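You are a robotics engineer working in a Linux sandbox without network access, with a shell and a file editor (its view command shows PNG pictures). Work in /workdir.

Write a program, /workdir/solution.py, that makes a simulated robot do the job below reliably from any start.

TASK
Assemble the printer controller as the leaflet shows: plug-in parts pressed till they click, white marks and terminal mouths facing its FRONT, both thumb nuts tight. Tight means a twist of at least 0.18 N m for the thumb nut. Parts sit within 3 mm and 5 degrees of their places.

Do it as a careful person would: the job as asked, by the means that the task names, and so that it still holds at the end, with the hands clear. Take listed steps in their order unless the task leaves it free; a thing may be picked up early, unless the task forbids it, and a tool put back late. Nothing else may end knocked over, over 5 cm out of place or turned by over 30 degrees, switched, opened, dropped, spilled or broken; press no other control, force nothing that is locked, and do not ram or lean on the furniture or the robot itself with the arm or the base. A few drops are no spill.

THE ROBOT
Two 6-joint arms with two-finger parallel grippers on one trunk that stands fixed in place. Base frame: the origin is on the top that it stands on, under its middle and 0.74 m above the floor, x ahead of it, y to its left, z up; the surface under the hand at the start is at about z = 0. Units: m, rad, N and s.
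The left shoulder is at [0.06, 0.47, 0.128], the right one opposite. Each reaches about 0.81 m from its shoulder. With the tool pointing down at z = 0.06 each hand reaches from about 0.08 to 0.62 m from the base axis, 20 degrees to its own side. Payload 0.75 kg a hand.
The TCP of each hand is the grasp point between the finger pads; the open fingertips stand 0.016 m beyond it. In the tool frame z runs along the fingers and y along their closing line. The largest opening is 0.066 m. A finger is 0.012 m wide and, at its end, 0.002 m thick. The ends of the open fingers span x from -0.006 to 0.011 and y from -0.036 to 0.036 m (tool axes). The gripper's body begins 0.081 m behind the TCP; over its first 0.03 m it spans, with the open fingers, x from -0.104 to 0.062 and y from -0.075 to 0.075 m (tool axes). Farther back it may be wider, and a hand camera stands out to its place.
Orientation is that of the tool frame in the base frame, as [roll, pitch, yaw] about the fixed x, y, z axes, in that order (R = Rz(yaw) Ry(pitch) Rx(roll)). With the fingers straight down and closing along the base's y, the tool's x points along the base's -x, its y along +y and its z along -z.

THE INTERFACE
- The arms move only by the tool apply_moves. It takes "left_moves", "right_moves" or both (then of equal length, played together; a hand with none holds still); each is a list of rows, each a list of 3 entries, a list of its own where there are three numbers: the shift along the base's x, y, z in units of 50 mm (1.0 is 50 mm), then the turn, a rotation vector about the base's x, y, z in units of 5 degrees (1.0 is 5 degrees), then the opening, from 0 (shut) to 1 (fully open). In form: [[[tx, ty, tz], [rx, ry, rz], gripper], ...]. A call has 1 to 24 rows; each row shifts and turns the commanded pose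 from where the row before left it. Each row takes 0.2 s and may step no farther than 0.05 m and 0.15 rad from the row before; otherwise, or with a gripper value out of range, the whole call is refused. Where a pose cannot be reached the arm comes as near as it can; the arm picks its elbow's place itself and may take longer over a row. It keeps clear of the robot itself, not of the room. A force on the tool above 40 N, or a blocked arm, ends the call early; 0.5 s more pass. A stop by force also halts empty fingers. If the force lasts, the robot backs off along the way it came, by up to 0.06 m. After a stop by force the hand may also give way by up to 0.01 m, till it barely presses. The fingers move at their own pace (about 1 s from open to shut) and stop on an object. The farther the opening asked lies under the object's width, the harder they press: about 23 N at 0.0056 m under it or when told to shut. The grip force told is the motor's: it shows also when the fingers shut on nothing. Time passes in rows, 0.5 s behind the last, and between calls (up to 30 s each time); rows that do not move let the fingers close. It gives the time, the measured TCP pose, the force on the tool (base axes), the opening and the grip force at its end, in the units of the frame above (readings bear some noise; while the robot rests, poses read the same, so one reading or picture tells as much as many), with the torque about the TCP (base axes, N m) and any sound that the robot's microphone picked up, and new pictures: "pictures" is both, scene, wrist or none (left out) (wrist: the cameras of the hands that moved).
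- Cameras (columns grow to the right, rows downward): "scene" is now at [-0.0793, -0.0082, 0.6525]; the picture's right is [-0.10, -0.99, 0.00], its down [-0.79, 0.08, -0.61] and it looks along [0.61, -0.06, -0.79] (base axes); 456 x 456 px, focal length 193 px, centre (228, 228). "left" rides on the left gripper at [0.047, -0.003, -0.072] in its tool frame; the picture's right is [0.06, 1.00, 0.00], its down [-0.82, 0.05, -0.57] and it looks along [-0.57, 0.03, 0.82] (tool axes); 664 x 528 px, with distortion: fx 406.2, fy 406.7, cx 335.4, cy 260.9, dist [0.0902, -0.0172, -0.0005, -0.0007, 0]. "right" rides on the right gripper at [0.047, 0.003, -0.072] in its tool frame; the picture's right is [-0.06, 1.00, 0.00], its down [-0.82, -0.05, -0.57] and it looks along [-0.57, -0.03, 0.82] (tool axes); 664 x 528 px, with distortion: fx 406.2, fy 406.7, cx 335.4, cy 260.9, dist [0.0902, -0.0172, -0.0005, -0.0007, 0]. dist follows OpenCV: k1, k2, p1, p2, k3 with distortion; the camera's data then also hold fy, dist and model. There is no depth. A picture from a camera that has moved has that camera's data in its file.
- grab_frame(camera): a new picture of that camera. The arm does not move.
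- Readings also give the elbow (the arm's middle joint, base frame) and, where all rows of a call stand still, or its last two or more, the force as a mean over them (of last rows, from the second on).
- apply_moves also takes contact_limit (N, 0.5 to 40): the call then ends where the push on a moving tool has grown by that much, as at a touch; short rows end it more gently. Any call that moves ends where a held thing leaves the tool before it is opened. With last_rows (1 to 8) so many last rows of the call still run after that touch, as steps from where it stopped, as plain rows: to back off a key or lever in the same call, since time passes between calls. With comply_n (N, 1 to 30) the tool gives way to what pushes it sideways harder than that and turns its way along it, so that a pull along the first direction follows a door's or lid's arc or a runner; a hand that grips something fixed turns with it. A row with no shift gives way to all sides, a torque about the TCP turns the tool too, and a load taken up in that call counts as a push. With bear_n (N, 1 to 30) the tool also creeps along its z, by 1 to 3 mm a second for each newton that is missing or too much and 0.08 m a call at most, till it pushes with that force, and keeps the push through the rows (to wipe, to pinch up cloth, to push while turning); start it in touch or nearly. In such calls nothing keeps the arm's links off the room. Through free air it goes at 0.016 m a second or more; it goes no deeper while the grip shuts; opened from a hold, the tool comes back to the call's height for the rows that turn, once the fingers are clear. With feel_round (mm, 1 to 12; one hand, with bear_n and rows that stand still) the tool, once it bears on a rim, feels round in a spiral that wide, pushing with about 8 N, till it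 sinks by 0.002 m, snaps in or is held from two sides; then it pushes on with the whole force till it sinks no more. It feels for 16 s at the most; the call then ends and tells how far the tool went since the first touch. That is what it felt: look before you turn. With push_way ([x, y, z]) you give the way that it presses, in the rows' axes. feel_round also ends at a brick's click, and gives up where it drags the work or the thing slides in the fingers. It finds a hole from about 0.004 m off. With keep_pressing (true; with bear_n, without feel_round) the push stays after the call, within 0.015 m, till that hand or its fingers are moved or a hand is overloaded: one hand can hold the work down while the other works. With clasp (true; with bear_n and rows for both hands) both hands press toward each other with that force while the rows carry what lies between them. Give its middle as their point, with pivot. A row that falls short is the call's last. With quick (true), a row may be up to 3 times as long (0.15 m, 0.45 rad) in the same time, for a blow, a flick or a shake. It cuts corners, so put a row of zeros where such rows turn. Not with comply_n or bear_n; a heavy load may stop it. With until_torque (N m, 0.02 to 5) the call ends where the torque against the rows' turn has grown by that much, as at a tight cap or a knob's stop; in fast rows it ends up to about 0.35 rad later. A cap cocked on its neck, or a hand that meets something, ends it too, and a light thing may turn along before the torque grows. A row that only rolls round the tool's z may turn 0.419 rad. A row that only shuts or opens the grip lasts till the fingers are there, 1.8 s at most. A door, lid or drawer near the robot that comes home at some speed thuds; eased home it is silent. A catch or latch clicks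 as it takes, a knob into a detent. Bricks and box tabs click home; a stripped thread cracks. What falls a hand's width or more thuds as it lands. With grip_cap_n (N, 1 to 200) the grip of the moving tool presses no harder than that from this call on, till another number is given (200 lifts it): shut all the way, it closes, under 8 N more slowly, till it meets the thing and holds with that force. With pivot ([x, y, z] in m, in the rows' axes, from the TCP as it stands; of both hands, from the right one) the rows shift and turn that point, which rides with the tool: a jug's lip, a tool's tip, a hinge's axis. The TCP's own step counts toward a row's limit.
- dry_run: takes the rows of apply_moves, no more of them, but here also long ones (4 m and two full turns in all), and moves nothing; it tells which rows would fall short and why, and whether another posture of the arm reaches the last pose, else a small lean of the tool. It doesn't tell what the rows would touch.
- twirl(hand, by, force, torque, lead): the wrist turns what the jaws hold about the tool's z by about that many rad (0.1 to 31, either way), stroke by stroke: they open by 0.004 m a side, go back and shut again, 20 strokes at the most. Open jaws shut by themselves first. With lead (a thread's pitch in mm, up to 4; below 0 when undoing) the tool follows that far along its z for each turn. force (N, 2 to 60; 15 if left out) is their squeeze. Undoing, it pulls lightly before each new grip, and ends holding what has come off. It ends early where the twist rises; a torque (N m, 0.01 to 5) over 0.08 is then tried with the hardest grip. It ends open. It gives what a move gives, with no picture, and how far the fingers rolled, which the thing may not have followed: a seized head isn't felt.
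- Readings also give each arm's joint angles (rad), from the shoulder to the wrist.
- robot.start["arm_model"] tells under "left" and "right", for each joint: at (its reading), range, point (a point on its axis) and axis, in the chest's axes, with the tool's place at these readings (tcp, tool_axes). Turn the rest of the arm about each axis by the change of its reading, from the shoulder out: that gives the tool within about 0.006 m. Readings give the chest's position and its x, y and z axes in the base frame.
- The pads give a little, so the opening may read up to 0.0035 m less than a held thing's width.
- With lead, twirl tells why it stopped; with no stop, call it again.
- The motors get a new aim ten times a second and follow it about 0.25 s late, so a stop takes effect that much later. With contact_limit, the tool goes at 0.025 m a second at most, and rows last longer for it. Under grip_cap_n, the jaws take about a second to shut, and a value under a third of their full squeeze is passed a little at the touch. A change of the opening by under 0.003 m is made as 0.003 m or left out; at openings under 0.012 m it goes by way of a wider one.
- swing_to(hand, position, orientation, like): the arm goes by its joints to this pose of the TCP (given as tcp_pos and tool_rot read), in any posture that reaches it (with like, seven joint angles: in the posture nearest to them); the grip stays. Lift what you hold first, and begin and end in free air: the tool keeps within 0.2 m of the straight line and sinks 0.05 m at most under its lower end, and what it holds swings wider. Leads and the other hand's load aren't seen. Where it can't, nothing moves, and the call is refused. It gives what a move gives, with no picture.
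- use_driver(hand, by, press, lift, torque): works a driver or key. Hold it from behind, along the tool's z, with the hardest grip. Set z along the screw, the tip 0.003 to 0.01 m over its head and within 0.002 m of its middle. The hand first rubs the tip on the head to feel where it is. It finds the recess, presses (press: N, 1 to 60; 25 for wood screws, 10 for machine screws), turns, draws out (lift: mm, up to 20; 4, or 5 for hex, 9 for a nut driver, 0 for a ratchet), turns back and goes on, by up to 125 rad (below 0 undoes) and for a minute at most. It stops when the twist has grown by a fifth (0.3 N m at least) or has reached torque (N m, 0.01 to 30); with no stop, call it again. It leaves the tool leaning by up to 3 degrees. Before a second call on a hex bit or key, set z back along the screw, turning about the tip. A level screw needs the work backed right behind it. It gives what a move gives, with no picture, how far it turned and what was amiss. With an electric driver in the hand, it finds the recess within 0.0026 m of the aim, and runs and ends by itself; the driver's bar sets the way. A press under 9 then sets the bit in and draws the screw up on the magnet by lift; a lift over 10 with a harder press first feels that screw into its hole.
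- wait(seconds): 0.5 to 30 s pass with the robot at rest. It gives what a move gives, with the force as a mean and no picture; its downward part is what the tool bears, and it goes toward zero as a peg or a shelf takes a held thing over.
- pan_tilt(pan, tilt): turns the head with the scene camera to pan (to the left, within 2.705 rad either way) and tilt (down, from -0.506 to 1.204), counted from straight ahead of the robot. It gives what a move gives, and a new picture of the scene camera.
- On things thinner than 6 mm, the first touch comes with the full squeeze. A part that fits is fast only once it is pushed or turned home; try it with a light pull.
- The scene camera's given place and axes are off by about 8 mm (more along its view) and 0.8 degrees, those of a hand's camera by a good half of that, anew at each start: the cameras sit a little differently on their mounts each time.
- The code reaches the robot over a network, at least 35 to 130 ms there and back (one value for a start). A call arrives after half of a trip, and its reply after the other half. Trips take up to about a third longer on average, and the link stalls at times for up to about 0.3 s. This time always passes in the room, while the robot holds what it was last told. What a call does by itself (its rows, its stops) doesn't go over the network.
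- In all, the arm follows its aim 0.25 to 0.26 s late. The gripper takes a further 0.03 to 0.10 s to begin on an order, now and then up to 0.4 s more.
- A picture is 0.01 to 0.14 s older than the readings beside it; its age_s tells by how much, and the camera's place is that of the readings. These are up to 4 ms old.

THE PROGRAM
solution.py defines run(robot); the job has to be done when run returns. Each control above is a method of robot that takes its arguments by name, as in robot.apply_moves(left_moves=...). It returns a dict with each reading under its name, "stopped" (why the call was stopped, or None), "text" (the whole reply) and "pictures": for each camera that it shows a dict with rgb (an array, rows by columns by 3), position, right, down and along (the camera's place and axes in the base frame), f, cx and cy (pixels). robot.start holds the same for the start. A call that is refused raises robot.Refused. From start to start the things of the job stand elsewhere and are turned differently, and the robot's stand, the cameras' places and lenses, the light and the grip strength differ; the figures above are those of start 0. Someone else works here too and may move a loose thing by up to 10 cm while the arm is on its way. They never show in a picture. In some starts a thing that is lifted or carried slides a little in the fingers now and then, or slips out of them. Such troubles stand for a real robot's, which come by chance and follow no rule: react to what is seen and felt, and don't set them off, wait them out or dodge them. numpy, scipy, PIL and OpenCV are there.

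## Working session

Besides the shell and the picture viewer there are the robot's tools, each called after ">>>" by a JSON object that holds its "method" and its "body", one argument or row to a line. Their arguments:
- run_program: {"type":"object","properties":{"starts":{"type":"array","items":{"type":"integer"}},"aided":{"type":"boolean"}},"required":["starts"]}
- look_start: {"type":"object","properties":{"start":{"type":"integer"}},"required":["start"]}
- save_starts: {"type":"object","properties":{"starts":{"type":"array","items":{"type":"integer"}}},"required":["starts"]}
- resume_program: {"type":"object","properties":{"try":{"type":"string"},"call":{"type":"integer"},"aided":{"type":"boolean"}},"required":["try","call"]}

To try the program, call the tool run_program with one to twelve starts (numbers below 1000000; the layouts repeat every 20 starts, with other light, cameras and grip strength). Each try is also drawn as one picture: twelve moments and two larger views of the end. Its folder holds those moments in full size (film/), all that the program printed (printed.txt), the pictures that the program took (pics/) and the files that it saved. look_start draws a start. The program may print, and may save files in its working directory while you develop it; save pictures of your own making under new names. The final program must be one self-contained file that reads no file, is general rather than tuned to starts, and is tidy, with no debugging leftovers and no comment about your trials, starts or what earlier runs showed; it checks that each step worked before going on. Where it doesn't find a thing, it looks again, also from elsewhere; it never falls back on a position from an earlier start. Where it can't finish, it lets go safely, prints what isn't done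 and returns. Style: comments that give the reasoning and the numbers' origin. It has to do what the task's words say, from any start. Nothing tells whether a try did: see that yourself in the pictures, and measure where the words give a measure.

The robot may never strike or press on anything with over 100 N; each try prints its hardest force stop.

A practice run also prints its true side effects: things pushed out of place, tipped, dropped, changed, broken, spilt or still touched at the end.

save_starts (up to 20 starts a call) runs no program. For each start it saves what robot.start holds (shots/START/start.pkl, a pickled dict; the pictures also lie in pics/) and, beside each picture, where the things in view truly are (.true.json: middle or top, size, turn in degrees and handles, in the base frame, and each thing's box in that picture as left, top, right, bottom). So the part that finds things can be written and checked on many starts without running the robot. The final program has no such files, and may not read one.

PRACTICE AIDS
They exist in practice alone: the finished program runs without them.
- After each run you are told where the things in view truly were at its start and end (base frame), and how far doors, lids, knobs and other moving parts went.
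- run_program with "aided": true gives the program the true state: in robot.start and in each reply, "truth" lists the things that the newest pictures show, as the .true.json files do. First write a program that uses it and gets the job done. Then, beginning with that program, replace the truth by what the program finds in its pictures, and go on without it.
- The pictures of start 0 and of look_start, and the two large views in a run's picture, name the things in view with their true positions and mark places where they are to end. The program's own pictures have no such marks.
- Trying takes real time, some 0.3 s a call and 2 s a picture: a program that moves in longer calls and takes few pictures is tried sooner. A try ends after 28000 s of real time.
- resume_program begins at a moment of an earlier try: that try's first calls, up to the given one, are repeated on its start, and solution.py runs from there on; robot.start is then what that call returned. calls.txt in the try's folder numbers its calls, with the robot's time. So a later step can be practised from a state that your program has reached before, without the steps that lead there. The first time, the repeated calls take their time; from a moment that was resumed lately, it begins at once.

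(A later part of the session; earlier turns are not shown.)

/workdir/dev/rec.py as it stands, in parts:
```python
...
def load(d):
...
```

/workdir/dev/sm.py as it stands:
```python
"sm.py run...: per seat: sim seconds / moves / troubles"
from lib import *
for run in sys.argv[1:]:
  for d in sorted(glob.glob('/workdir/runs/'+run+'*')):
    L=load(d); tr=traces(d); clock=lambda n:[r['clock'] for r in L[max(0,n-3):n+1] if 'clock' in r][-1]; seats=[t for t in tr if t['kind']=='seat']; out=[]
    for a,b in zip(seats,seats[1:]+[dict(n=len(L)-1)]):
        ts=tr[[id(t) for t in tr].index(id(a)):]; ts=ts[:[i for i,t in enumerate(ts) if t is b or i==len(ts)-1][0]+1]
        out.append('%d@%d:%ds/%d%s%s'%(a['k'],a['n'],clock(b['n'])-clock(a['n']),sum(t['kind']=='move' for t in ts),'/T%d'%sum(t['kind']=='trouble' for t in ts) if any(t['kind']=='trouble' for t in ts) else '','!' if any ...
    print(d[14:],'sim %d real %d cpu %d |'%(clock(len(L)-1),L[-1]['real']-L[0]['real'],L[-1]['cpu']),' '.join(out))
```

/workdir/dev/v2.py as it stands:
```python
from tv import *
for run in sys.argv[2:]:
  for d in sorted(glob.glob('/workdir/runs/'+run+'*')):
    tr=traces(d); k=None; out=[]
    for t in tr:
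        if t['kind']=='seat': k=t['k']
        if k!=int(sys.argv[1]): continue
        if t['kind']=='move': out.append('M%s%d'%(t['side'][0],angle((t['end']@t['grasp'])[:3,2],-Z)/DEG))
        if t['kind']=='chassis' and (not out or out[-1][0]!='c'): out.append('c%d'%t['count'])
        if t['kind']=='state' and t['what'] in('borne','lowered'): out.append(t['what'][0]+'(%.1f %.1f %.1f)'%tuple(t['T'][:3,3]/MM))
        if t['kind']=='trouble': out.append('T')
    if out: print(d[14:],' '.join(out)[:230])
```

>>> {"method": "run_program", "body": {
  "starts": [40,43,47,51,52,54,36,38,59,33],
  "aided": true
}}

```text
start 40: the program ran to its end; ended at 3821 s after 1935 calls; force stops 0; side effects: none; picture: runs/034_start40/film.png
truly, at the start (base frame, m): controller chassis middle [0.402, -0.023, 0.042], turned -84.0 degrees; main board middle [0.278, 0.2, 0.031], turned -90.0 degrees; bridge pillar middle [0.475, -0.21, 0.026], turned -94.0 degrees; bridge pillar middle [0.329, -0.163, 0.026], turned 176.0 degrees; fan bridge middle [0.425, 0.2, 0.027], turned -90.0 degrees; motor driver middle [0.4, -0.249, 0.02], turned 34.0 degrees; motor driver middle [0.366, -0.165, 0.02], turned 71.0 degrees; motor driver middle [0.37, -0.297, 0.022], turned -90.0 degrees; motor driver middle [0.297, -0.415, 0.02], turned 73.0 degrees; motor driver middle [0.322, -0.288, 0.021], turned -130.0 degrees; network module middle [0.305, -0.225, 0.021], turned -90.0 degrees; flat fuse middle [0.487, -0.336, 0.012], turned 27.0 degrees; flat fuse middle [0.466, -0.276, 0.012], turned 138.0 degrees; terminal block middle [0.128, -0.32, 0.007], turned -104.0 degrees; thumb nut middle [0.44, -0.315, 0.017], turned -90.0 degrees; thumb nut middle [0.44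, -0.375, 0.017], turned -90.0 degrees
truly, at the end (base frame, m): controller chassis middle [0.39, -0.027, 0.042], turned -85.0 degrees; main board middle [0.39, -0.027, 0.035], turned -85.0 degrees; fan bridge middle [0.43, -0.024, 0.067], turned -86.0 degrees; network module middle [0.383, 0.038, 0.035], turned -85.0 degrees; terminal block middle [0.345, -0.013, 0.037], turned -85.0 degrees; terminal block middle [0.342, 0.023, 0.037], turned -85.0 degrees; terminal block middle [0.351, -0.085, 0.037], turned -85.0 degrees; thumb nut middle [0.423, 0.06, 0.07], turned 159.0 degrees
motor driver: the motor driver cannot be seated as it is held
motor driver: the chassis is not where it was
red fuse: the red fuse cannot be seated as it is held
red fuse: the red fuse cannot be seated as it is held
red fuse: the chassis is not where it was
network module: the chassis is not where it was

start 43: the program ran to its end; ended at 3474 s after 1805 calls; force stops 0; side effects: none; picture: runs/034_start43/film.png
truly, at the start (base frame, m): controller chassis middle [0.349, 0.0, 0.042], turned -90.0 degrees; main board middle [0.282, 0.25, 0.031], turned -90.0 degrees; bridge pillar middle [0.414, -0.164, 0.026], turned 178.0 degrees; bridge pillar middle [0.345, -0.139, 0.026], turned 136.0 degrees; fan bridge middle [0.429, 0.25, 0.027], turned -90.0 degrees; motor driver middle [0.396, -0.21, 0.021], turned -178.0 degrees; motor driver middle [0.332, -0.322, 0.02], turned 69.0 degrees; motor driver middle [0.407, -0.31, 0.02], turned 14.0 degrees; motor driver middle [0.489, -0.347, 0.02], turned -144.0 degrees; network module middle [0.309, -0.175, 0.021], turned -90.0 degrees; flat fuse middle [0.299, -0.281, 0.012], turned -56.0 degrees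; flat fuse middle [0.339, -0.248, 0.012], turned 35.0 degrees; terminal block middle [0.219, -0.361, 0.016], turned -44.0 degrees; terminal block middle [0.155, -0.282, 0.007], turned -18.0 degrees; terminal block middle [0.256, -0.334, 0.016], turned -76.0 degrees; thumb nut middle [0.444, -0.265, 0.017], turned -90.0 degrees
truly, at the end (base frame, m): controller chassis middle [0.366, 0.012, 0.042], turned -101.0 degrees; main board middle [0.365, 0.012, 0.035], turned -101.0 degrees; fan bridge middle [0.406, 0.005, 0.067], turned 79.0 degrees; network module middle [0.375, 0.077, 0.035], turned -102.0 degrees; flat fuse middle [0.349, -0.061, 0.036], turned -101.0 degrees; terminal block middle [0.311, -0.033, 0.037], turned -101.0 degrees; thumb nut middle [0.421, 0.087, 0.07], turned -101.0 degrees; thumb nut middle [0.389, -0.078, 0.07], turned -2.0 degrees
thumb nut: the fingers missed the thumb nut
thumb nut: the fingers missed the thumb nut
thumb nut: the fingers missed the thumb nut

start 47: the program ran to its end; ended at 2474 s after 1162 calls; force stops 1, the hardest at 40 N; side effects: none; picture: runs/034_start47/film.png
truly, at the start (base frame, m): controller chassis middle [0.345, 0.0, 0.042], turned -90.0 degrees; main board middle [0.278, 0.25, 0.031], turned -90.0 degrees; bridge pillar middle [0.399, -0.148, 0.026], turned 24.0 degrees; bridge pillar middle [0.458, 0.034, 0.026], turned -7.0 degrees; fan bridge middle [0.425, 0.25, 0.027], turned -90.0 degrees; motor driver middle [0.478, -0.108, 0.02], turned -161.0 degrees; motor driver middle [0.445, -0.218, 0.022], turned 126.0 degrees; motor driver middle [0.37, -0.247, 0.022], turned -90.0 degrees; motor driver middle [0.39, -0.363, 0.02], turned -156.0 degrees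; motor driver middle [0.522, -0.309, 0.01], turned 100.0 degrees; network module middle [0.463, -0.058, 0.018], turned 110.0 degrees; flat fuse middle [0.398, -0.313, 0.012], turned -31.0 degrees; flat fuse middle [0.315, -0.272, 0.012], turned 71.0 degrees; terminal block middle [0.15, -0.164, 0.007], turned 110.0 degrees; terminal block middle [0.08, -0.252, 0.007], turned 20.0 degrees; terminal block middle [0.072, -0.299, 0.007], turned 77.0 degrees
truly, at the end (base frame, m): controller chassis middle [0.347, 0.0, 0.042], turned -91.0 degrees; main board middle [0.346, 0.0, 0.035], turned -91.0 degrees; bridge pillar middle [0.4, -0.148, 0.026], turned 24.0 degrees; bridge pillar middle [0.459, 0.034, 0.026], turned -7.0 degrees; fan bridge middle [0.426, 0.25, 0.027], turned -90.0 degrees; motor driver middle [0.389, 0.026, 0.037], turned -91.0 degrees; motor driver middle [0.388, -0.001, 0.037], turned -91.0 degrees; motor driver middle [0.388, -0.028, 0.037], turned -91.0 degrees; motor driver middle [0.389, 0.053, 0.037], turned -92.0 degrees; motor driver middle [0.387, -0.055, 0.037], turned -91.0 degrees; network module middle [0.224, 0.0, 0.018], turned 0.0 degrees; flat fuse middle [0.344, -0.046, 0.037], turned -91.0 degrees; flat fuse middle [0.343, -0.074, 0.036], turned -91.0 degrees; terminal block middle [0.15, -0.164, 0.007], turned 110.0 degrees; terminal block middle [0.08, -0.252, 0.007], turned 20.0 degrees; terminal block middle [0.072, -0.299, 0.007], turned 77.0 degrees
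motor driver: the motor driver cannot be seated as it is held
motor driver: the motor driver is not in its seat
motor driver: the chassis is not where it was
motor driver: the chassis is not in sight
8 no network module is to be found

start 51: the program ran to its end; ended at 2609 s after 1199 calls; force stops 0; side effects: none; picture: runs/034_start51/film.png
truly, at the start (base frame, m): controller chassis middle [0.345, 0.0, 0.042], turned -90.0 degrees; main board middle [0.278, 0.25, 0.031], turned -90.0 degrees; bridge pillar middle [0.459, -0.152, 0.026], turned -118.0 degrees; bridge pillar middle [0.463, 0.044, 0.026], turned -50.0 degrees; fan bridge middle [0.425, 0.25, 0.027], turned -90.0 degrees; motor driver middle [0.416, -0.208, 0.02], turned -155.0 degrees; motor driver middle [0.462, -0.09, 0.02], turned -73.0 degrees; motor driver middle [0.37, -0.247, 0.022], turned -90.0 degrees; motor driver middle [0.461, -0.397, 0.011], turned 155.0 degrees; motor driver middle [0.514, -0.274, 0.011], turned -49.0 degrees; network module middle [0.405, -0.163, 0.018], turned -161.0 degrees; flat fuse middle [0.486, -0.242, 0.012], turned 52.0 degrees; terminal block middle [0.123, -0.175, 0.007], turned 38.0 degrees; terminal block middle [0.216, -0.253, 0.016], turned -52.0 degrees; terminal block middle [0.211, -0.34, 0.016], turned -63.0 degrees; terminal block middle [0.118, -0.262, 0.007], turned 128.0 degrees
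truly, at the end (base frame, m): controller chassis middle [0.346, 0.002, 0.042], turned -90.0 degrees; main board middle [0.345, 0.001, 0.035], turned -90.0 degrees; bridge pillar middle [0.459, -0.151, 0.026], turned -118.0 degrees; bridge pillar middle [0.463, 0.045, 0.026], turned -50.0 degrees; fan bridge middle [0.425, 0.251, 0.027], turned -90.0 degrees; motor driver middle [0.387, 0.055, 0.037], turned -91.0 degrees; motor driver middle [0.387, -0.053, 0.037], turned -91.0 degrees; motor driver middle [0.387, 0.029, 0.037], turned -90.0 degrees; motor driver middle [0.387, 0.001, 0.037], turned -90.0 degrees; motor driver middle [0.387, -0.026, 0.037], turned -89.0 degrees; network module middle [0.405, -0.162, 0.018], turned -161.0 degrees; flat fuse middle [0.343, -0.045, 0.037], turned -89.0 degrees; flat fuse middle [0.343, -0.074, 0.038], turned 90.0 degrees; terminal block middle [0.123, -0.175, 0.007], turned 38.0 degrees; terminal block middle [0.216, -0.252, 0.016], turned -52.0 degrees; terminal block middle [0.211, -0.339, 0.016], turned -63.0 degrees
blue fuse: the fingers missed the blue fuse
blue fuse: the blue fuse is not in its seat
blue fuse: the left arm was stopped: stopped in row 12 (left hand): the held thing left the tool; the commanded pose is now the measured one
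blue fuse: no clear way for the left arm
blue fuse: no clear way for the left arm
blue fuse: no clear way for the left arm
blue fuse: no clear way for the left arm
blue fuse: no clear way for the left arm
blue fuse: no clear way for the left arm
blue fuse: the blue fuse is not in its seat
7 too long

start 52: the program ran to its end; ended at 1379 s after 763 calls; force stops 0; side effects: none; picture: runs/034_start52/film.png
truly, at the start (base frame, m): controller chassis middle [0.295, 0.0, 0.042], turned -90.0 degrees; main board middle [0.228, 0.25, 0.031], turned -90.0 degrees; bridge pillar middle [0.428, -0.168, 0.026], turned -72.0 degrees; bridge pillar middle [0.321, -0.136, 0.026], turned 137.0 degrees; fan bridge middle [0.375, 0.25, 0.027], turned -90.0 degrees; motor driver middle [0.423, -0.118, 0.02], turned -157.0 degrees; motor driver middle [0.396, -0.044, 0.02], turned -98.0 degrees; motor driver middle [0.433, -0.33, 0.02], turned -19.0 degrees; motor driver middle [0.239, -0.147, 0.02], turned 163.0 degrees; motor driver middle [0.416, -0.385, 0.011], turned -19.0 degrees; network module middle [0.412, -0.006, 0.018], turned 99.0 degrees; flat fuse middle [0.29, -0.324, 0.012], turned -23.0 degrees; flat fuse middle [0.338, -0.368, 0.012], turned -105.0 degrees; terminal block middle [0.069, -0.124, 0.007], turned 9.0 degrees; terminal block middle [0.151, -0.384, 0.007], turned 131.0 degrees; terminal block middle [-0.013, -0.291, 0.007], turned -116.0 degrees
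truly, at the end (base frame, m): controller chassis middle [0.296, -0.001, 0.042], turned -90.0 degrees; main board middle [0.229, 0.249, 0.031], turned -90.0 degrees; bridge pillar middle [0.428, -0.168, 0.026], turned -72.0 degrees; bridge pillar middle [0.321, -0.136, 0.026], turned 137.0 degrees; fan bridge middle [0.376, 0.25, 0.027], turned -90.0 degrees; motor driver middle [0.423, -0.118, 0.02], turned -157.0 degrees; motor driver middle [0.396, -0.044, 0.02], turned -98.0 degrees; motor driver middle [0.433, -0.33, 0.02], turned -20.0 degrees; motor driver middle [0.239, -0.147, 0.02], turned 163.0 degrees; motor driver middle [0.416, -0.386, 0.011], turned -19.0 degrees; network module middle [0.412, -0.006, 0.018], turned 98.0 degrees; flat fuse middle [0.29, -0.325, 0.012], turned -23.0 degrees; flat fuse middle [0.338, -0.369, 0.012], turned -105.0 degrees; terminal block middle [0.069, -0.124, 0.007], turned 9.0 degrees; terminal block middle [0.151, -0.384, 0.007], turned 130.0 degrees; terminal block middle [-0.013, -0.291, 0.007], turned -116.0 degrees
main board: the main board does not go in
main board: the main board does not go in
main board: the main board does not go in
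main board: the left arm was stopped: stopped in row 14 (left hand): the held thing left the tool; the commanded pose is now the measured one
main board: the main board does not go in
main board: the main board does not go in
main board: the main board cannot be seated as it is held
0 too long

start 54: the program ran to its end; ended at 3145 s after 1604 calls; force stops 1, the hardest at 40 N; side effects: none; picture: runs/034_start54/film.png
truly, at the start (base frame, m): controller chassis middle [0.345, 0.0, 0.042], turned -90.0 degrees; main board middle [0.278, 0.25, 0.031], turned -90.0 degrees; bridge pillar middle [0.481, -0.192, 0.026], turned 37.0 degrees; bridge pillar middle [0.444, -0.028, 0.026], turned -166.0 degrees; fan bridge middle [0.425, 0.25, 0.027], turned -90.0 degrees; motor driver middle [0.416, -0.198, 0.02], turned 127.0 degrees; motor driver middle [0.479, -0.131, 0.02], turned -62.0 degrees; motor driver middle [0.301, -0.383, 0.012], turned 8.0 degrees; motor driver middle [0.421, -0.4, 0.01], turned -68.0 degrees; motor driver middle [0.308, -0.278, 0.02], turned -117.0 degrees; network module middle [0.484, -0.07, 0.018], turned -86.0 degrees; flat fuse middle [0.445, -0.305, 0.012], turned -169.0 degrees; flat fuse middle [0.351, -0.375, 0.008], turned -90.0 degrees; terminal block middle [0.15, -0.16, 0.007], turned -110.0 degrees; terminal block middle [0.107, -0.317, 0.007], turned -178.0 degrees; terminal block middle [0.203, -0.364, 0.016], turned -68.0 degrees
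truly, at the end (base frame, m): controller chassis middle [0.34, 0.001, 0.042], turned -92.0 degrees; main board middle [0.34, 0.001, 0.035], turned -92.0 degrees; bridge pillar middle [0.382, 0.085, 0.042], turned 120.0 degrees; fan bridge middle [0.38, -0.001, 0.067], turned -92.0 degrees; network module middle [0.34, 0.067, 0.035], turned -92.0 degrees; flat fuse middle [0.337, -0.045, 0.036], turned 90.0 degrees; flat fuse middle [0.336, -0.073, 0.036], turned -92.0 degrees; terminal block middle [0.296, 0.02, 0.037], turned -92.0 degrees; terminal block middle [0.295, -0.016, 0.037], turned -92.0 degrees; terminal block middle [0.297, 0.056, 0.037], turned -92.0 degrees; thumb nut middle [0.377, -0.084, 0.07], turned -139.0 degrees; thumb nut middle [0.382, 0.084, 0.07], turned 99.0 degrees
thumb nut: the fingers missed the thumb nut

start 36: the program ran to its end; ended at 3330 s after 1708 calls; force stops 1, the hardest at 40 N; side effects: none; picture: runs/034_start36/film.png
truly, at the start (base frame, m): controller chassis middle [0.345, 0.0, 0.042], turned -90.0 degrees; main board middle [0.278, 0.25, 0.031], turned -90.0 degrees; bridge pillar middle [0.478, -0.095, 0.026], turned 142.0 degrees; bridge pillar middle [0.507, -0.009, 0.013], turned -49.0 degrees; fan bridge middle [0.425, 0.25, 0.027], turned -90.0 degrees; motor driver middle [0.467, 0.042, 0.02], turned 74.0 degrees; motor driver middle [0.337, -0.181, 0.02], turned 20.0 degrees; motor driver middle [0.316, -0.275, 0.02], turned 111.0 degrees; motor driver middle [0.505, -0.28, 0.013], turned -74.0 degrees; motor driver middle [0.37, -0.339, 0.022], turned -90.0 degrees; flat fuse middle [0.32, -0.381, 0.003], turned -161.0 degrees; terminal block middle [0.199, -0.194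, 0.016], turned -179.0 degrees; terminal block middle [0.247, -0.389, 0.007], turned 161.0 degrees; terminal block middle [0.239, -0.339, 0.016], turned 138.0 degrees; thumb nut middle [0.44, -0.265, 0.017], turned -90.0 degrees; thumb nut middle [0.441, -0.384, 0.013], turned -3.0 degrees
truly, at the end (base frame, m): controller chassis middle [0.34, 0.006, 0.042], turned -89.0 degrees; main board middle [0.34, 0.005, 0.035], turned -89.0 degrees; fan bridge middle [0.379, 0.007, 0.067], turned 91.0 degrees; motor driver middle [0.382, 0.005, 0.037], turned -90.0 degrees; network module middle [0.337, 0.071, 0.036], turned -90.0 degrees; thumb nut middle [0.379, 0.09, 0.07], turned 48.0 degrees; thumb nut middle [0.381, -0.078, 0.07], turned 53.0 degrees

start 38: the program ran to its end; ended at 4308 s after 1932 calls; force stops 0; side effects: none; picture: runs/034_start38/film.png
truly, at the start (base frame, m): controller chassis middle [0.345, 0.0, 0.042], turned -90.0 degrees; main board middle [0.278, 0.25, 0.031], turned -90.0 degrees; bridge pillar middle [0.464, 0.029, 0.026], turned -133.0 degrees; bridge pillar middle [0.479, -0.168, 0.026], turned -177.0 degrees; fan bridge middle [0.425, 0.25, 0.027], turned -90.0 degrees; motor driver middle [0.315, -0.212, 0.02], turned -105.0 degrees; motor driver middle [0.37, -0.201, 0.022], turned -90.0 degrees; motor driver middle [0.37, -0.247, 0.022], turned -90.0 degrees; motor driver middle [0.331, -0.317, 0.02], turned -77.0 degrees; motor driver middle [0.512, -0.269, 0.013], turned -117.0 degrees; network module middle [0.305, -0.175, 0.021], turned -90.0 degrees; flat fuse middle [0.363, -0.387, 0.003], turned -17.0 degrees; flat fuse middle [0.465, -0.326, 0.012], turned 112.0 degrees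; terminal block middle [0.206, -0.184, 0.016], turned 118.0 degrees; terminal block middle [0.103, -0.279, 0.007], turned -175.0 degrees; terminal block middle [0.244, -0.287, 0.016], turned 58.0 degrees
truly, at the end (base frame, m): controller chassis middle [0.335, -0.005, 0.042], turned -96.0 degrees; main board middle [0.334, -0.006, 0.035], turned -96.0 degrees; bridge pillar middle [0.383, 0.075, 0.042], turned 10.0 degrees; bridge pillar middle [0.366, -0.093, 0.042], turned 80.0 degrees; fan bridge middle [0.419, -0.014, 0.026], turned -97.0 degrees; motor driver middle [0.379, 0.017, 0.037], turned -94.0 degrees; motor driver middle [0.376, -0.01, 0.037], turned -97.0 degrees; motor driver middle [0.374, -0.037, 0.037], turned -97.0 degrees; motor driver middle [0.381, 0.044, 0.037], turned -96.0 degrees; motor driver middle [0.371, -0.064, 0.037], turned -95.0 degrees; network module middle [0.339, 0.06, 0.035], turned -96.0 degrees; flat fuse middle [0.328, -0.051, 0.036], turned -97.0 degrees; flat fuse middle [0.325, -0.079, 0.036], turned -97.0 degrees; terminal block middle [0.289, -0.019, 0.037], turned -96.0 degrees; terminal block middle [0.292, 0.016, 0.037], turned -96.0 degrees; terminal block middle [0.285, -0.055, 0.037], turned -96.0 degrees
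motor driver: the motor driver cannot be seated as it is held
red fuse: the chassis is not where it was
blue fuse: the chassis is not where it was
blue fuse: the blue fuse is not in its seat
blue fuse: the chassis is not where it was
fan bridge: the fan bridge is not in its seat
fan bridge: the bridge is not in sight
fan bridge: the bridge is not in sight
fan bridge: the bridge is not in sight
fan bridge: the bridge is not in sight
fan bridge: the bridge is not in sight
fan bridge: the bridge is not in sight
fan bridge: the bridge is not in sight
fan bridge: the bridge is not in sight
fan bridge: the bridge is not in sight
fan bridge: the bridge is not in sight
fan bridge: the bridge is not in sight
fan bridge: the bridge is not in sight
fan bridge: the bridge is not in sight
fan bridge: the bridge is not in sight
fan bridge: the bridge is not in sight
fan bridge: the bridge is not in sight
fan bridge: the bridge is not in sight
15 too long

start 59: the program ran to its end; ended at 3253 s after 1739 calls; force stops 1, the hardest at 40 N; side effects: none; picture: runs/034_start59/film.png
truly, at the start (base frame, m): controller chassis middle [0.357, 0.004, 0.042], turned -90.0 degrees; main board middle [0.278, 0.25, 0.031], turned -90.0 degrees; bridge pillar middle [0.314, -0.131, 0.026], turned -158.0 degrees; bridge pillar middle [0.459, -0.055, 0.026], turned -172.0 degrees; fan bridge middle [0.425, 0.25, 0.027], turned -90.0 degrees; motor driver middle [0.454, -0.202, 0.021], turned -13.0 degrees; motor driver middle [0.315, -0.197, 0.021], turned 90.0 degrees; motor driver middle [0.521, -0.341, 0.01], turned 24.0 degrees; motor driver middle [0.482, -0.267, 0.02], turned -147.0 degrees; motor driver middle [0.294, -0.358, 0.02], turned -173.0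 degrees; network module middle [0.467, 0.071, 0.018], turned 166.0 degrees; flat fuse middle [0.339, -0.29, 0.012], turned 122.0 degrees; flat fuse middle [0.28, -0.207, 0.012], turned 15.0 degrees; terminal block middle [0.206, -0.137, 0.016], turned 59.0 degrees; terminal block middle [0.253, -0.293, 0.016], turned -1.0 degrees; terminal block middle [0.154, -0.343, 0.007], turned -43.0 degrees
truly, at the end (base frame, m): controller chassis middle [0.349, 0.005, 0.042], turned -92.0 degrees; main board middle [0.348, 0.004, 0.035], turned -92.0 degrees; fan bridge middle [0.388, 0.003, 0.067], turned -92.0 degrees; motor driver middle [0.392, 0.056, 0.037], turned -92.0 degrees; network module middle [0.349, 0.07, 0.035], turned -94.0 degrees; terminal block middle [0.303, -0.012, 0.037], turned -92.0 degrees; terminal block middle [0.305, 0.024, 0.037], turned -92.0 degrees; terminal block middle [0.306, 0.06, 0.037], turned -92.0 degrees; terminal block middle [0.302, -0.048, 0.037], turned -92.0 degrees; thumb nut middle [0.385, -0.081, 0.07], turned 67.0 degrees; thumb nut middle [0.392, 0.087, 0.07], turned 86.0 degrees

start 33: the program ran to its end; ended at 3847 s after 1909 calls; force stops 1, the hardest at 40 N; side effects: none; picture: runs/034_start33/film.png
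truly, at the start (base frame, m): controller chassis middle [0.358, -0.008, 0.042], turned 79.0 degrees; main board middle [0.228, 0.25, 0.031], turned -90.0 degrees; bridge pillar middle [0.39, -0.16, 0.026], turned -90.0 degrees; bridge pillar middle [0.398, -0.205, 0.026], turned -36.0 degrees; fan bridge middle [0.375, 0.25, 0.027], turned -90.0 degrees; motor driver middle [0.355, -0.162, 0.02], turned -88.0 degrees; motor driver middle [0.425, -0.162, 0.02], turned 169.0 degrees; motor driver middle [0.278, -0.316, 0.02], turned -109.0 degrees; motor driver middle [0.32, -0.293, 0.022], turned -90.0 degrees; motor driver middle [0.391, -0.368, 0.02], turned 161.0 degrees; network module middle [0.278, -0.172, 0.019], turned 1.0 degrees; flat fuse middle [0.353, -0.383, 0.003], turned 58.0 degrees; terminal block middle [0.146, -0.157, 0.016], turned 89.0 degrees; terminal block middle [0.177, -0.336, 0.016], turned -137.0 degrees; terminal block middle [0.092, -0.215, 0.007], turned 159.0 degrees; terminal block middle [0.019, -0.324, 0.007], turned 171.0 degrees
truly, at the end (base frame, m): controller chassis middle [0.348, -0.005, 0.042], turned 79.0 degrees; main board middle [0.347, -0.004, 0.035], turned 79.0 degrees; bridge pillar middle [0.324, 0.086, 0.042], turned 32.0 degrees; fan bridge middle [0.309, 0.002, 0.067], turned 79.0 degrees; network module middle [0.337, -0.069, 0.035], turned 79.0 degrees; flat fuse middle [0.358, 0.041, 0.037], turned -101.0 degrees; flat fuse middle [0.363, 0.069, 0.037], turned 78.0 degrees; terminal block middle [0.387, -0.03, 0.037], turned 79.0 degrees; terminal block middle [0.394, 0.006, 0.037], turned 79.0 degrees; terminal block middle [0.381, -0.065, 0.037], turned 79.0 degrees; terminal block middle [0.401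, 0.041, 0.037], turned 79.0 degrees; thumb nut middle [0.324, 0.085, 0.07], turned 5.0 degrees; thumb nut middle [0.293, -0.08, 0.07], turned -149.0 degrees
red fuse: the red fuse is not where it was
fan bridge: the fingers missed the fan bridge
fan bridge: the fingers missed the fan bridge
fan bridge: the fingers missed the fan bridge
```

```bash
cd /workdir/dev; python sm.py 034 | cut -c1-400; ALL=1 python tv.py 034_start52 85 330 | grep -v "held\|before" | cut -c1-120 | head -50
```

```text
034_start33 sim 3846 real 6642 cpu 326 | 0@100:107s/1 1@156:118s/1 2@207:115s/1 3@265:81s/1 4@313:95s/1 5@366:76s/1 6@406:237s/3/T1 7@504:251s/4 8@633:122s/1 9@691:160s/2 10@782:146s/2 11@863:195s/3 12@964:669s/3 13@1262:82s/1 14@1311:87s/1 15@1360:295s/4/T3 16@1490:350s/2 17@1684:389s/2
034_start36 sim 3329 real 5796 cpu 195 | 0@106:97s/1 1@164:116s/1 2@219:106s/1 3@270:168s/2 4@347:81s/1 5@386:203s/2 6@487:202s/3 7@597:144s/2 8@669:109s/1 9@723:196s/3 10@826:157s/2 11@902:147s/2 12@985:205s/3 13@1089:94s/1 14@1141:180s/2 15@1238:99s/1 16@1297:402s/2 17@1518:339s/2
034_start38 sim 4308 real 7662 cpu 579 | 0@106:96s/1 1@166:187s/2/T1 2@266:109s/1 3@316:92s/1 4@360:95s/1 5@406:175s/2 6@487:523s/5/T1 7@745:718s/6/T3 8@1083:91s/1 9@1126:200s/3 10@1224:158s/2 11@1296:147s/2 12@1378:185s/3 13@1471:117s/1 14@1529:107s/1 15@1586:1017s/1/T19!
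034_start40 sim 3821 real 6954 cpu 282 | 0@100:104s/1 1@158:185s/2 2@245:201s/2/T1 3@346:140s/1/T1 4@414:93s/1 5@457:103s/1 6@512:541s/6/T3 7@768:192s/3 8@862:279s/2/T1 9@1001:202s/3 10@1109:151s/2 11@1186:195s/3 12@1287:191s/3 13@1383:110s/1 14@1447:91s/1 15@1490:87s/1 16@1545:348s/2 17@1738:339s/1
034_start43 sim 3473 real 6106 cpu 235 | 0@101:98s/1 1@159:84s/1 2@204:82s/1 3@253:120s/1 4@309:77s/1 5@349:109s/1 6@407:206s/3 7@507:197s/3 8@615:92s/1 9@658:206s/3 10@761:192s/3 11@866:205s/3 12@972:178s/3 13@1063:101s/1 14@1122:84s/1 15@1168:87s/1 16@1220:626s/6/T3 17@1572:460s/3
034_start47 sim 2474 real 3855 cpu 227 | 0@103:101s/1 1@157:190s/2/T1 2@256:588s/4/T3 3@530:88s/1 4@572:82s/1 5@623:227s/3 6@733:146s/2 7@811:146s/2 8@882:623s/1/T1!
034_start51 sim 2609 real 4144 cpu 287 | 0@105:100s/1 1@166:124s/1 2@224:118s/1 3@294:202s/2 4@386:286s/3 5@519:147s/1 6@596:242s/4 7@729:1112s/5/T11!
034_start52 sim 1379 real 2221 cpu 150 | 0@98:1108s/6/T8!
034_start54 sim 3145 real 6036 cpu 196 | 0@106:83s/1 1@159:86s/1 2@199:105s/1 3@248:90s/1 4@291:88s/1 5@344:183s/2 6@431:208s/3 7@527:142s/2 8@614:172s/2 9@701:166s/2 10@791:155s/2 11@868:203s/3 12@970:185s/3 13@1068:98s/1 14@1118:93s/1 15@1171:84s/1 16@1223:336s/2 17@1399:374s/2/T1
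034_start59 sim 3253 real 6315 cpu 244 | 0@106:94s/1 1@157:94s/1 2@206:96s/1 3@255:96s/1 4@321:100s/1 5@373:196s/2 6@471:251s/3 7@607:198s/3 8@715:114s/1 9@775:204s/3 10@886:142s/2 11@963:129s/2 12@1039:240s/3 13@1167:123s/1 14@1233:102s/1 15@1286:82s/1 16@1341:326s/2 17@1519:386s/2
97 stock 30 term 158,-310,15 t90 w1.21 a0.80 l0.3; term 6,-296,6 t90 w1.09 a0.82 l0.4; term 73,-112,7 t90 w1.06 a0.80 l0
98 ckpt 0 270.8
98 seat 0 main board
105 found [0.0 0.1 0.4 | 0 -0 -0] a 0.74 n 4960 
105 move main board left final cost 0.0 tilt 0 lean 0/0 w 36.2 gap 3.5 tip [ 0 -1 10] y [-1  0  0] z [ 0.  0. -1.]
107 chassis [0.3 1.0 0.3 | 0 -0 0] a 0.67 n 914 
107 chassis [0.0 0.0 0.0 | 0 -0 0] a 0.65 n 1515 
116 gripped 35.2 of 36.2 [ 0.3  0.  -0.5]
122 chassis [0.0 0.0 0.0 | 0 0 0] a 0.00 n 0 
125 chassis [0.0 0.0 0.0 | 0 0 0] a 0.00 n 0 
135 hover [-0.3 -0.6 53.8 | 0 -0 -0] 
137 borne [-0.7 2.2 44.7 | 0 0 0] 
141 chassis [0.0 0.0 0.0 | 0 0 0] a 0.00 n 0 
147 chassis [0.0 0.0 0.0 | 0 0 0] a 0.00 n 0 
152 hover [-0.4 0.0 53.8 | 0 -0 -0] 
154 borne [-0.8 1.1 49.9 | -0 0 -0] 
157 chassis [0.0 0.0 0.0 | 0 0 0] a 0.00 n 0 
162 chassis [0.0 0.0 0.0 | 0 0 0] a 0.00 n 0 
167 hover [0.0 0.0 53.7 | -0 0 -0] 
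169 borne [-0.5 1.6 50.1 | 0 -0 -0] 
172 chassis [0.0 0.0 0.0 | 0 0 0] a 0.00 n 0 
177 chassis [0.0 0.0 0.0 | 0 0 0] a 0.00 n 0 
181 hover [0.2 0.1 53.6 | 0 -0 0] 
183 borne [-0.5 0.5 51.2 | -0 -0 0] 
186 chassis [0.0 0.0 0.0 | 0 0 0] a 0.00 n 0 
193 chassis [0.0 0.0 0.0 | 0 0 0] a 0.00 n 0 
201 hover [-0.3 -0.2 54.1 | 0 0 0] 
203 borne [-1.0 1.5 47.8 | 0 0 0] 
205 trouble the main board does not go in
212 found [0.2 -2.2 1.1 | 0 -1 0] a 0.55 n 3163 
226 found [0.7 -0.8 0.2 | -0 0 0] a 0.78 n 5040 
226 move main board left final cost 0.0 tilt 0 lean 0/0 w 36.2 gap 3.5 tip [ 0 -1 10] y [-1  0  0] z [ 0.  0. -1.]
230 chassis [-0.9 0.5 -1.5 | -0 0 0] a 0.63 n 905 
230 chassis [-0.0 -0.2 -0.1 | -0 0 0] a 0.66 n 1491 
239 gripped 35.2 of 36.2 [-0.1 -0.  -1.3]
245 chassis [0.0 0.0 0.0 | 0 0 0] a 0.00 n 0 
250 chassis [0.0 0.0 0.0 | 0 0 0] a 0.00 n 0 
257 hover [0.3 -0.2 53.7 | 0 -0 -0] 
259 borne [-1.4 -0.9 51.9 | -0 0 0] 
262 chassis [0.0 0.0 0.0 | 0 0 0] a 0.00 n 0 
264 chassis [0.0 0.0 0.0 | 0 0 0] a 0.00 n 0 
274 hover [0.7 -0.7 54.1 | 0 -0 0] 
276 borne [-0.8 -0.7 50.8 | -0 0 -0] 
279 chassis [0.0 0.0 0.0 | 0 0 0] a 0.00 n 0 
284 chassis [0.0 0.0 0.0 | 0 0 0] a 0.00 n 0 
290 hover [-0.2 -0.2 53.6 | 0 -0 0] 
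292 borne [-0.6 -0.5 50.6 | -0 1 0] 
295 chassis [0.0 0.0 0.0 | 0 0 0] a 0.00 n 0 
300 chassis [0.0 0.0 0.0 | 0 0 0] a 0.00 n 0 
305 hover [-0.3 0.1 53.7 | 0 -0 -0] 
```

```bash
cd /workdir/dev; ls -l --time-style=full-iso ../runs/034_start38/film.png ../runs/034_start52/film.png | cut -c24-; cp ../solution.py sol034.py; printf 'def run(robot):\n    robot.wait(seconds=.5)\n' > ../solution.py
```

```text
t 1113194 1970-01-01 00:00:00.000000000 +0000 ../runs/034_start38/film.png
t 1134915 1970-01-01 00:00:00.000000000 +0000 ../runs/034_start52/film.png
```

>>> {"method": "resume_program", "body": {
  "try": "034_start52",
  "call": 1
}}

```text
start 52: the program ran to its end; ended at 6 s after 1 calls; force stops 0; side effects: none; picture: runs/035_start52/film.png
truly, at the start (base frame, m): controller chassis middle [0.295, 0.0, 0.042], turned -90.0 degrees; main board middle [0.228, 0.25, 0.031], turned -90.0 degrees; bridge pillar middle [0.428, -0.168, 0.026], turned -72.0 degrees; bridge pillar middle [0.321, -0.136, 0.026], turned 137.0 degrees; fan bridge middle [0.375, 0.25, 0.027], turned -90.0 degrees; motor driver middle [0.423, -0.118, 0.02], turned -157.0 degrees; motor driver middle [0.396, -0.044, 0.02], turned -98.0 degrees; motor driver middle [0.433, -0.33, 0.02], turned -19.0 degrees; motor driver middle [0.239, -0.147, 0.02], turned 163.0 degrees; motor driver middle [0.416, -0.385, 0.011], turned -19.0 degrees; network module middle [0.412, -0.006, 0.018], turned 99.0 degrees; flat fuse middle [0.29, -0.324, 0.012], turned -23.0 degrees; flat fuse middle [0.338, -0.368, 0.012], turned -105.0 degrees; terminal block middle [0.069, -0.124, 0.007], turned 9.0 degrees; terminal block middle [0.151, -0.384, 0.007], turned 131.0 degrees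; terminal block middle [-0.013, -0.291, 0.007], turned -116.0 degrees
truly, at the end (base frame, m): controller chassis middle [0.295, 0.0, 0.042], turned -90.0 degrees; main board middle [0.228, 0.25, 0.031], turned -90.0 degrees; bridge pillar middle [0.428, -0.168, 0.026], turned -72.0 degrees; bridge pillar middle [0.321, -0.136, 0.026], turned 137.0 degrees; fan bridge middle [0.375, 0.25, 0.027], turned -90.0 degrees; motor driver middle [0.423, -0.118, 0.02], turned -157.0 degrees; motor driver middle [0.396, -0.044, 0.02], turned -98.0 degrees; motor driver middle [0.433, -0.33, 0.02], turned -19.0 degrees; motor driver middle [0.239, -0.147, 0.02], turned 163.0 degrees; motor driver middle [0.416, -0.385, 0.011], turned -19.0 degrees; network module middle [0.412, -0.006, 0.018], turned 99.0 degrees; flat fuse middle [0.29, -0.324, 0.012], turned -23.0 degrees; flat fuse middle [0.338, -0.368, 0.012], turned -105.0 degrees; terminal block middle [0.069, -0.124, 0.007], turned 9.0 degrees; terminal block middle [0.151, -0.384, 0.007], turned 131.0 degrees; terminal block middle [-0.013, -0.291, 0.007], turned -116.0 degrees
```

```bash
cd /workdir/dev; cp sol034.py ../solution.py; python tv.py 034_start52 116 205 | grep -v "chassis" | cut -c1-100 | head -30; python - <<'EOF'
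from lib import *
L=load('034_start52')
for r in L[130:160]:
    kw=r['kw']; h='right' if 'right_moves' in kw else 'left'
    b=[(u['tilt'],np.round(np.array(u['centre'])*1000,1).tolist(),u['yaw']) for u in r.get('truth',[]) if u['name']=='main board' or 'chassis' in u['name']]
    print(r['n'],{k:v for k,v in kw.items() if k in('bear_n','pictures')},len(kw.get(h+'_moves',[])),np.round(r[h+'_tcp_pos'],4)*1000,r[h+'_wrist_force'],b)
EOF
python v2.py 0 034
```

```text
116 gripped 35.2 of 36.2 [ 0.3  0.  -0.5]
119 held [-0.0 0.1 -0.2 | -0 -0 0] a 0.68 n 1226 w 35.2 near 0.51
122 held [0.0 0.1 5.6 | -0 0 -0] a 0.63 n 1250 w 35.2 near 0.40
125 held [0.0 0.0 -0.0 | 0 0 0] a 0.61 n 1255 w 35.2 near 0.38
135 hover [-0.3 -0.6 53.8 | 0 -0 -0] 
137 borne [-0.7 2.2 44.7 | 0 0 0] 
138 held [3.8 0.0 -1.1 | -0 12 -0] a 0.66 n 1162 w 35.2 near 0.34
141 held [0.0 0.0 -0.0 | 0 0 0] a 0.64 n 1158 w 35.2 near 0.36
147 held [0.0 0.0 -0.0 | 0 0 0] a 0.63 n 1157 w 35.2 near 0.35
152 hover [-0.4 0.0 53.8 | 0 -0 -0] 
154 borne [-0.8 1.1 49.9 | -0 0 -0] 
157 held [1.5 -0.0 -0.6 | -0 5 0] a 0.64 n 1134 w 35.2 near 0.33
162 held [-0.0 0.0 0.0 | 0 -0 -0] a 0.67 n 1121 w 35.2 near 0.32
167 hover [0.0 0.0 53.7 | -0 0 -0] 
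169 borne [-0.5 1.6 50.1 | 0 -0 -0] 
172 held [1.5 0.1 -0.5 | 0 5 -0] a 0.58 n 1124 w 35.2 near 0.29
177 held [0.0 0.0 -0.0 | 0 1 0] a 0.59 n 1126 w 35.2 near 0.30
181 hover [0.2 0.1 53.6 | 0 -0 0] 
183 borne [-0.5 0.5 51.2 | -0 -0 0] 
186 held [0.8 -0.0 -0.7 | -0 2 0] a 0.69 n 1089 w 35.2 near 0.32
193 held [-0.0 0.0 -0.0 | -0 0 -0] a 0.69 n 1080 w 35.2 near 0.33
201 hover [-0.3 -0.2 54.1 | 0 0 0] 
203 borne [-1.0 1.5 47.8 | 0 0 0] 
204 held [1.9 0.0 -1.3 | 0 7 -0] a 0.68 n 1106 w 35.2 near 0.29
205 trouble the main board does not go in
130 {} 2 [287.5  -5.3 110.4] [-5.0, 10.6, -3.2] [(0, [295.0, 0.0, 42.0], -90.0), (1, [295.0, 0.0, 88.0], 90.0)]
131 {} 2 [287.9  -6.1 109.8] [2.2, -6.1, 2.6] [(0, [295.0, 0.0, 42.0], -90.0), (1, [295.0, -1.0, 88.0], 90.0)]
132 {} 2 [287.8  -6.  109.8] [-0.6, 0.2, -1.9] [(0, [295.0, 0.0, 42.0], -90.0), (1, [295.0, -1.0, 88.0], 90.0)]
133 {} 2 [287.8  -5.9 109.9] [1.1, -0.5, -1.5] [(0, [295.0, 0.0, 42.0], -90.0), (1, [295.0, 0.0, 88.0], 90.0)]
134 {} 2 [287.7  -5.8 109.9] [4.8, -11.7, 1.1] [(0, [295.0, 0.0, 42.0], -90.0), (1, [295.0, 0.0, 88.0], 90.0)]
135 {} 2 [287.7  -5.7 109.9] [5.2, -11.0, 0.7] [(0, [295.0, 0.0, 42.0], -90.0), (1, [295.0, 0.0, 88.0], 90.0)]
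136 {} 5 [286.1  -5.7 105.5] [6.1, -13.8, 5.8] [(0, [295.0, 0.0, 42.0], -90.0), (5, [294.0, 0.0, 84.0], 90.0)]
137 {'bear_n': 5} 6 [284.9  -6.1 100.9] [5.8, -14.0, 6.1] [(0, [295.0, 0.0, 42.0], -90.0), (11, [294.0, -1.0, 79.0], 90.0)]
138 {'pictures': 'wrist'} 1 [284.9  -6.1 100.9] [5.9, -13.0, 4.3] [(0, [295.0, 0.0, 42.0], -90.0), (11, [294.0, -1.0, 79.0], 90.0)]
139 {} 7 [286.5  -4.9 139.3] [0.4, -0.9, -6.0] [(0, [295.0, 0.0, 42.0], -90.0), (11, [296.0, 1.0, 118.0], 90.0)]
140 {} 5 [292.   -5.  127.4] [-9.1, 14.7, -5.3] [(0, [295.0, 0.0, 42.0], -90.0), (1, [297.0, 0.0, 105.0], 90.0)]
141 {'pictures': 'wrist'} 1 [292.   -5.1 127.2] [-7.4, 11.4, -4.3] [(0, [295.0, 0.0, 42.0], -90.0), (1, [297.0, 0.0, 105.0], 90.0)]
142 {} 4 [291.   -5.8 114.5] [1.5, -1.4, 3.5] [(0, [295.0, 0.0, 42.0], -90.0), (0, [295.0, -1.0, 92.0], 90.0)]
143 {} 2 [290.2  -4.9 110.1] [2.9, -4.8, 2.5] [(0, [295.0, 0.0, 42.0], -90.0), (0, [294.0, 1.0, 88.0], 90.0)]
144 {} 2 [289.6  -5.2 109.9] [6.4, -10.0, -1.0] [(0, [295.0, 0.0, 42.0], -90.0), (0, [294.0, 0.0, 88.0], 90.0)]
145 {} 2 [289.5  -5.2 110.1] [-0.1, 0.7, -4.7] [(0, [295.0, 0.0, 42.0], -90.0), (0, [294.0, 0.0, 88.0], 90.0)]
146 {} 2 [289.6  -5.1 112.1] [-3.2, 5.3, -5.0] [(0, [295.0, 0.0, 42.0], -90.0), (0, [294.0, 0.0, 90.0], 90.0)]
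147 {'pictures': 'wrist'} 1 [289.6  -5.2 112.4] [-2.7, 5.4, -5.0] [(0, [295.0, 0.0, 42.0], -90.0), (0, [294.0, 0.0, 90.0], 90.0)]
148 {} 2 [289.9  -5.8 111.8] [2.6, -4.2, 2.1] [(0, [295.0, 0.0, 42.0], -90.0), (0, [294.0, 0.0, 89.0], 90.0)]
149 {} 2 [290.1  -4.8 110.1] [-0.1, 0.5, -0.3] [(0, [295.0, 0.0, 42.0], -90.0), (0, [294.0, 1.0, 88.0], 90.0)]
150 {} 2 [290.   -4.8 109.9] [0.3, 1.7, 0.1] [(0, [295.0, 0.0, 42.0], -90.0), (0, [294.0, 1.0, 88.0], 90.0)]
151 {} 2 [290.1  -4.7 109.8] [1.7, -4.5, 1.7] [(0, [295.0, 0.0, 42.0], -90.0), (0, [294.0, 1.0, 87.0], 90.0)]
152 {} 2 [290.   -4.6 109.8] [2.6, -4.0, 0.0] [(0, [295.0, 0.0, 42.0], -90.0), (0, [294.0, 1.0, 87.0], 90.0)]
153 {} 5 [289.8  -4.8 108.3] [9.6, -14.9, 6.0] [(0, [295.0, 0.0, 42.0], -90.0), (1, [294.0, 1.0, 86.0], 90.0)]
154 {'bear_n': 5} 6 [288.8  -4.9 105.9] [5.5, -11.2, 4.7] [(0, [295.0, 0.0, 42.0], -90.0), (5, [294.0, 1.0, 84.0], 90.0)]
155 {} 4 [288.5  -3.5 125.4] [0.9, -0.7, -6.4] [(0, [295.0, 0.0, 42.0], -90.0), (5, [293.0, 2.0, 103.0], 90.0)]
156 {} 4 [289.4  -5.2 125.2] [-8.5, 15.0, -4.9] [(0, [295.0, 0.0, 42.0], -90.0), (5, [295.0, 0.0, 103.0], 90.0)]
157 {'pictures': 'wrist'} 1 [289.4  -5.3 125.4] [-8.8, 14.4, -5.5] [(0, [295.0, 0.0, 42.0], -90.0), (5, [295.0, 0.0, 103.0], 90.0)]
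158 {} 4 [293.1  -5.6 113.9] [-10.3, 14.8, -5.5] [(0, [295.0, 0.0, 42.0], -90.0), (0, [296.0, 0.0, 92.0], 90.0)]
159 {} 2 [291.9  -4.1 111.5] [-8.4, 12.2, -3.7] [(0, [295.0, 0.0, 42.0], -90.0), (0, [295.0, 1.0, 89.0], 90.0)]
034_start33 Ml7 c957 l(0.5 -1.1 49.2) b(0.7 0.0 32.8) c706
034_start36 Ml0 c842 l(-1.0 -0.4 44.8) c805
034_start38 Ml0 c1002 l(0.8 -0.0 49.4) b(1.2 0.4 33.9) c822
034_start40 Ml14 c1222 l(0.7 0.8 49.8) b(0.8 1.0 34.6) c648
034_start43 Ml7 c880 l(0.8 1.1 47.8) b(0.8 0.7 32.9) c923
034_start47 Ml7 c771 l(0.2 0.0 46.9) c899
034_start51 Ml0 c890 l(0.0 -0.2 47.8) b(0.1 0.2 32.6) c918
034_start52 Ml0 c914 l(-0.3 1.0 49.4) b(-0.7 2.2 44.7) c0 l(-0.6 0.2 52.3) b(-0.8 1.1 49.9) c0 l(0.1 1.2 51.1) b(-0.5 1.6 50.1) c0 l(-0.5 0.4 51.6) b(-0.5 0.5 51.2) c0 l(-0.6 0.5 51.2) b(-1.0 1.5 47.8) T Ml0 c905 l(-1.4 -0.9 52.1) b(-1.4 -0.9
034_start54 Ml0 c905 l(0.4 0.2 48.8) b(0.1 -0.2 31.9) c869
034_start59 Ml7 c762 l(0.2 0.4 49.9) b(-0.3 0.2 32.6) c838
```

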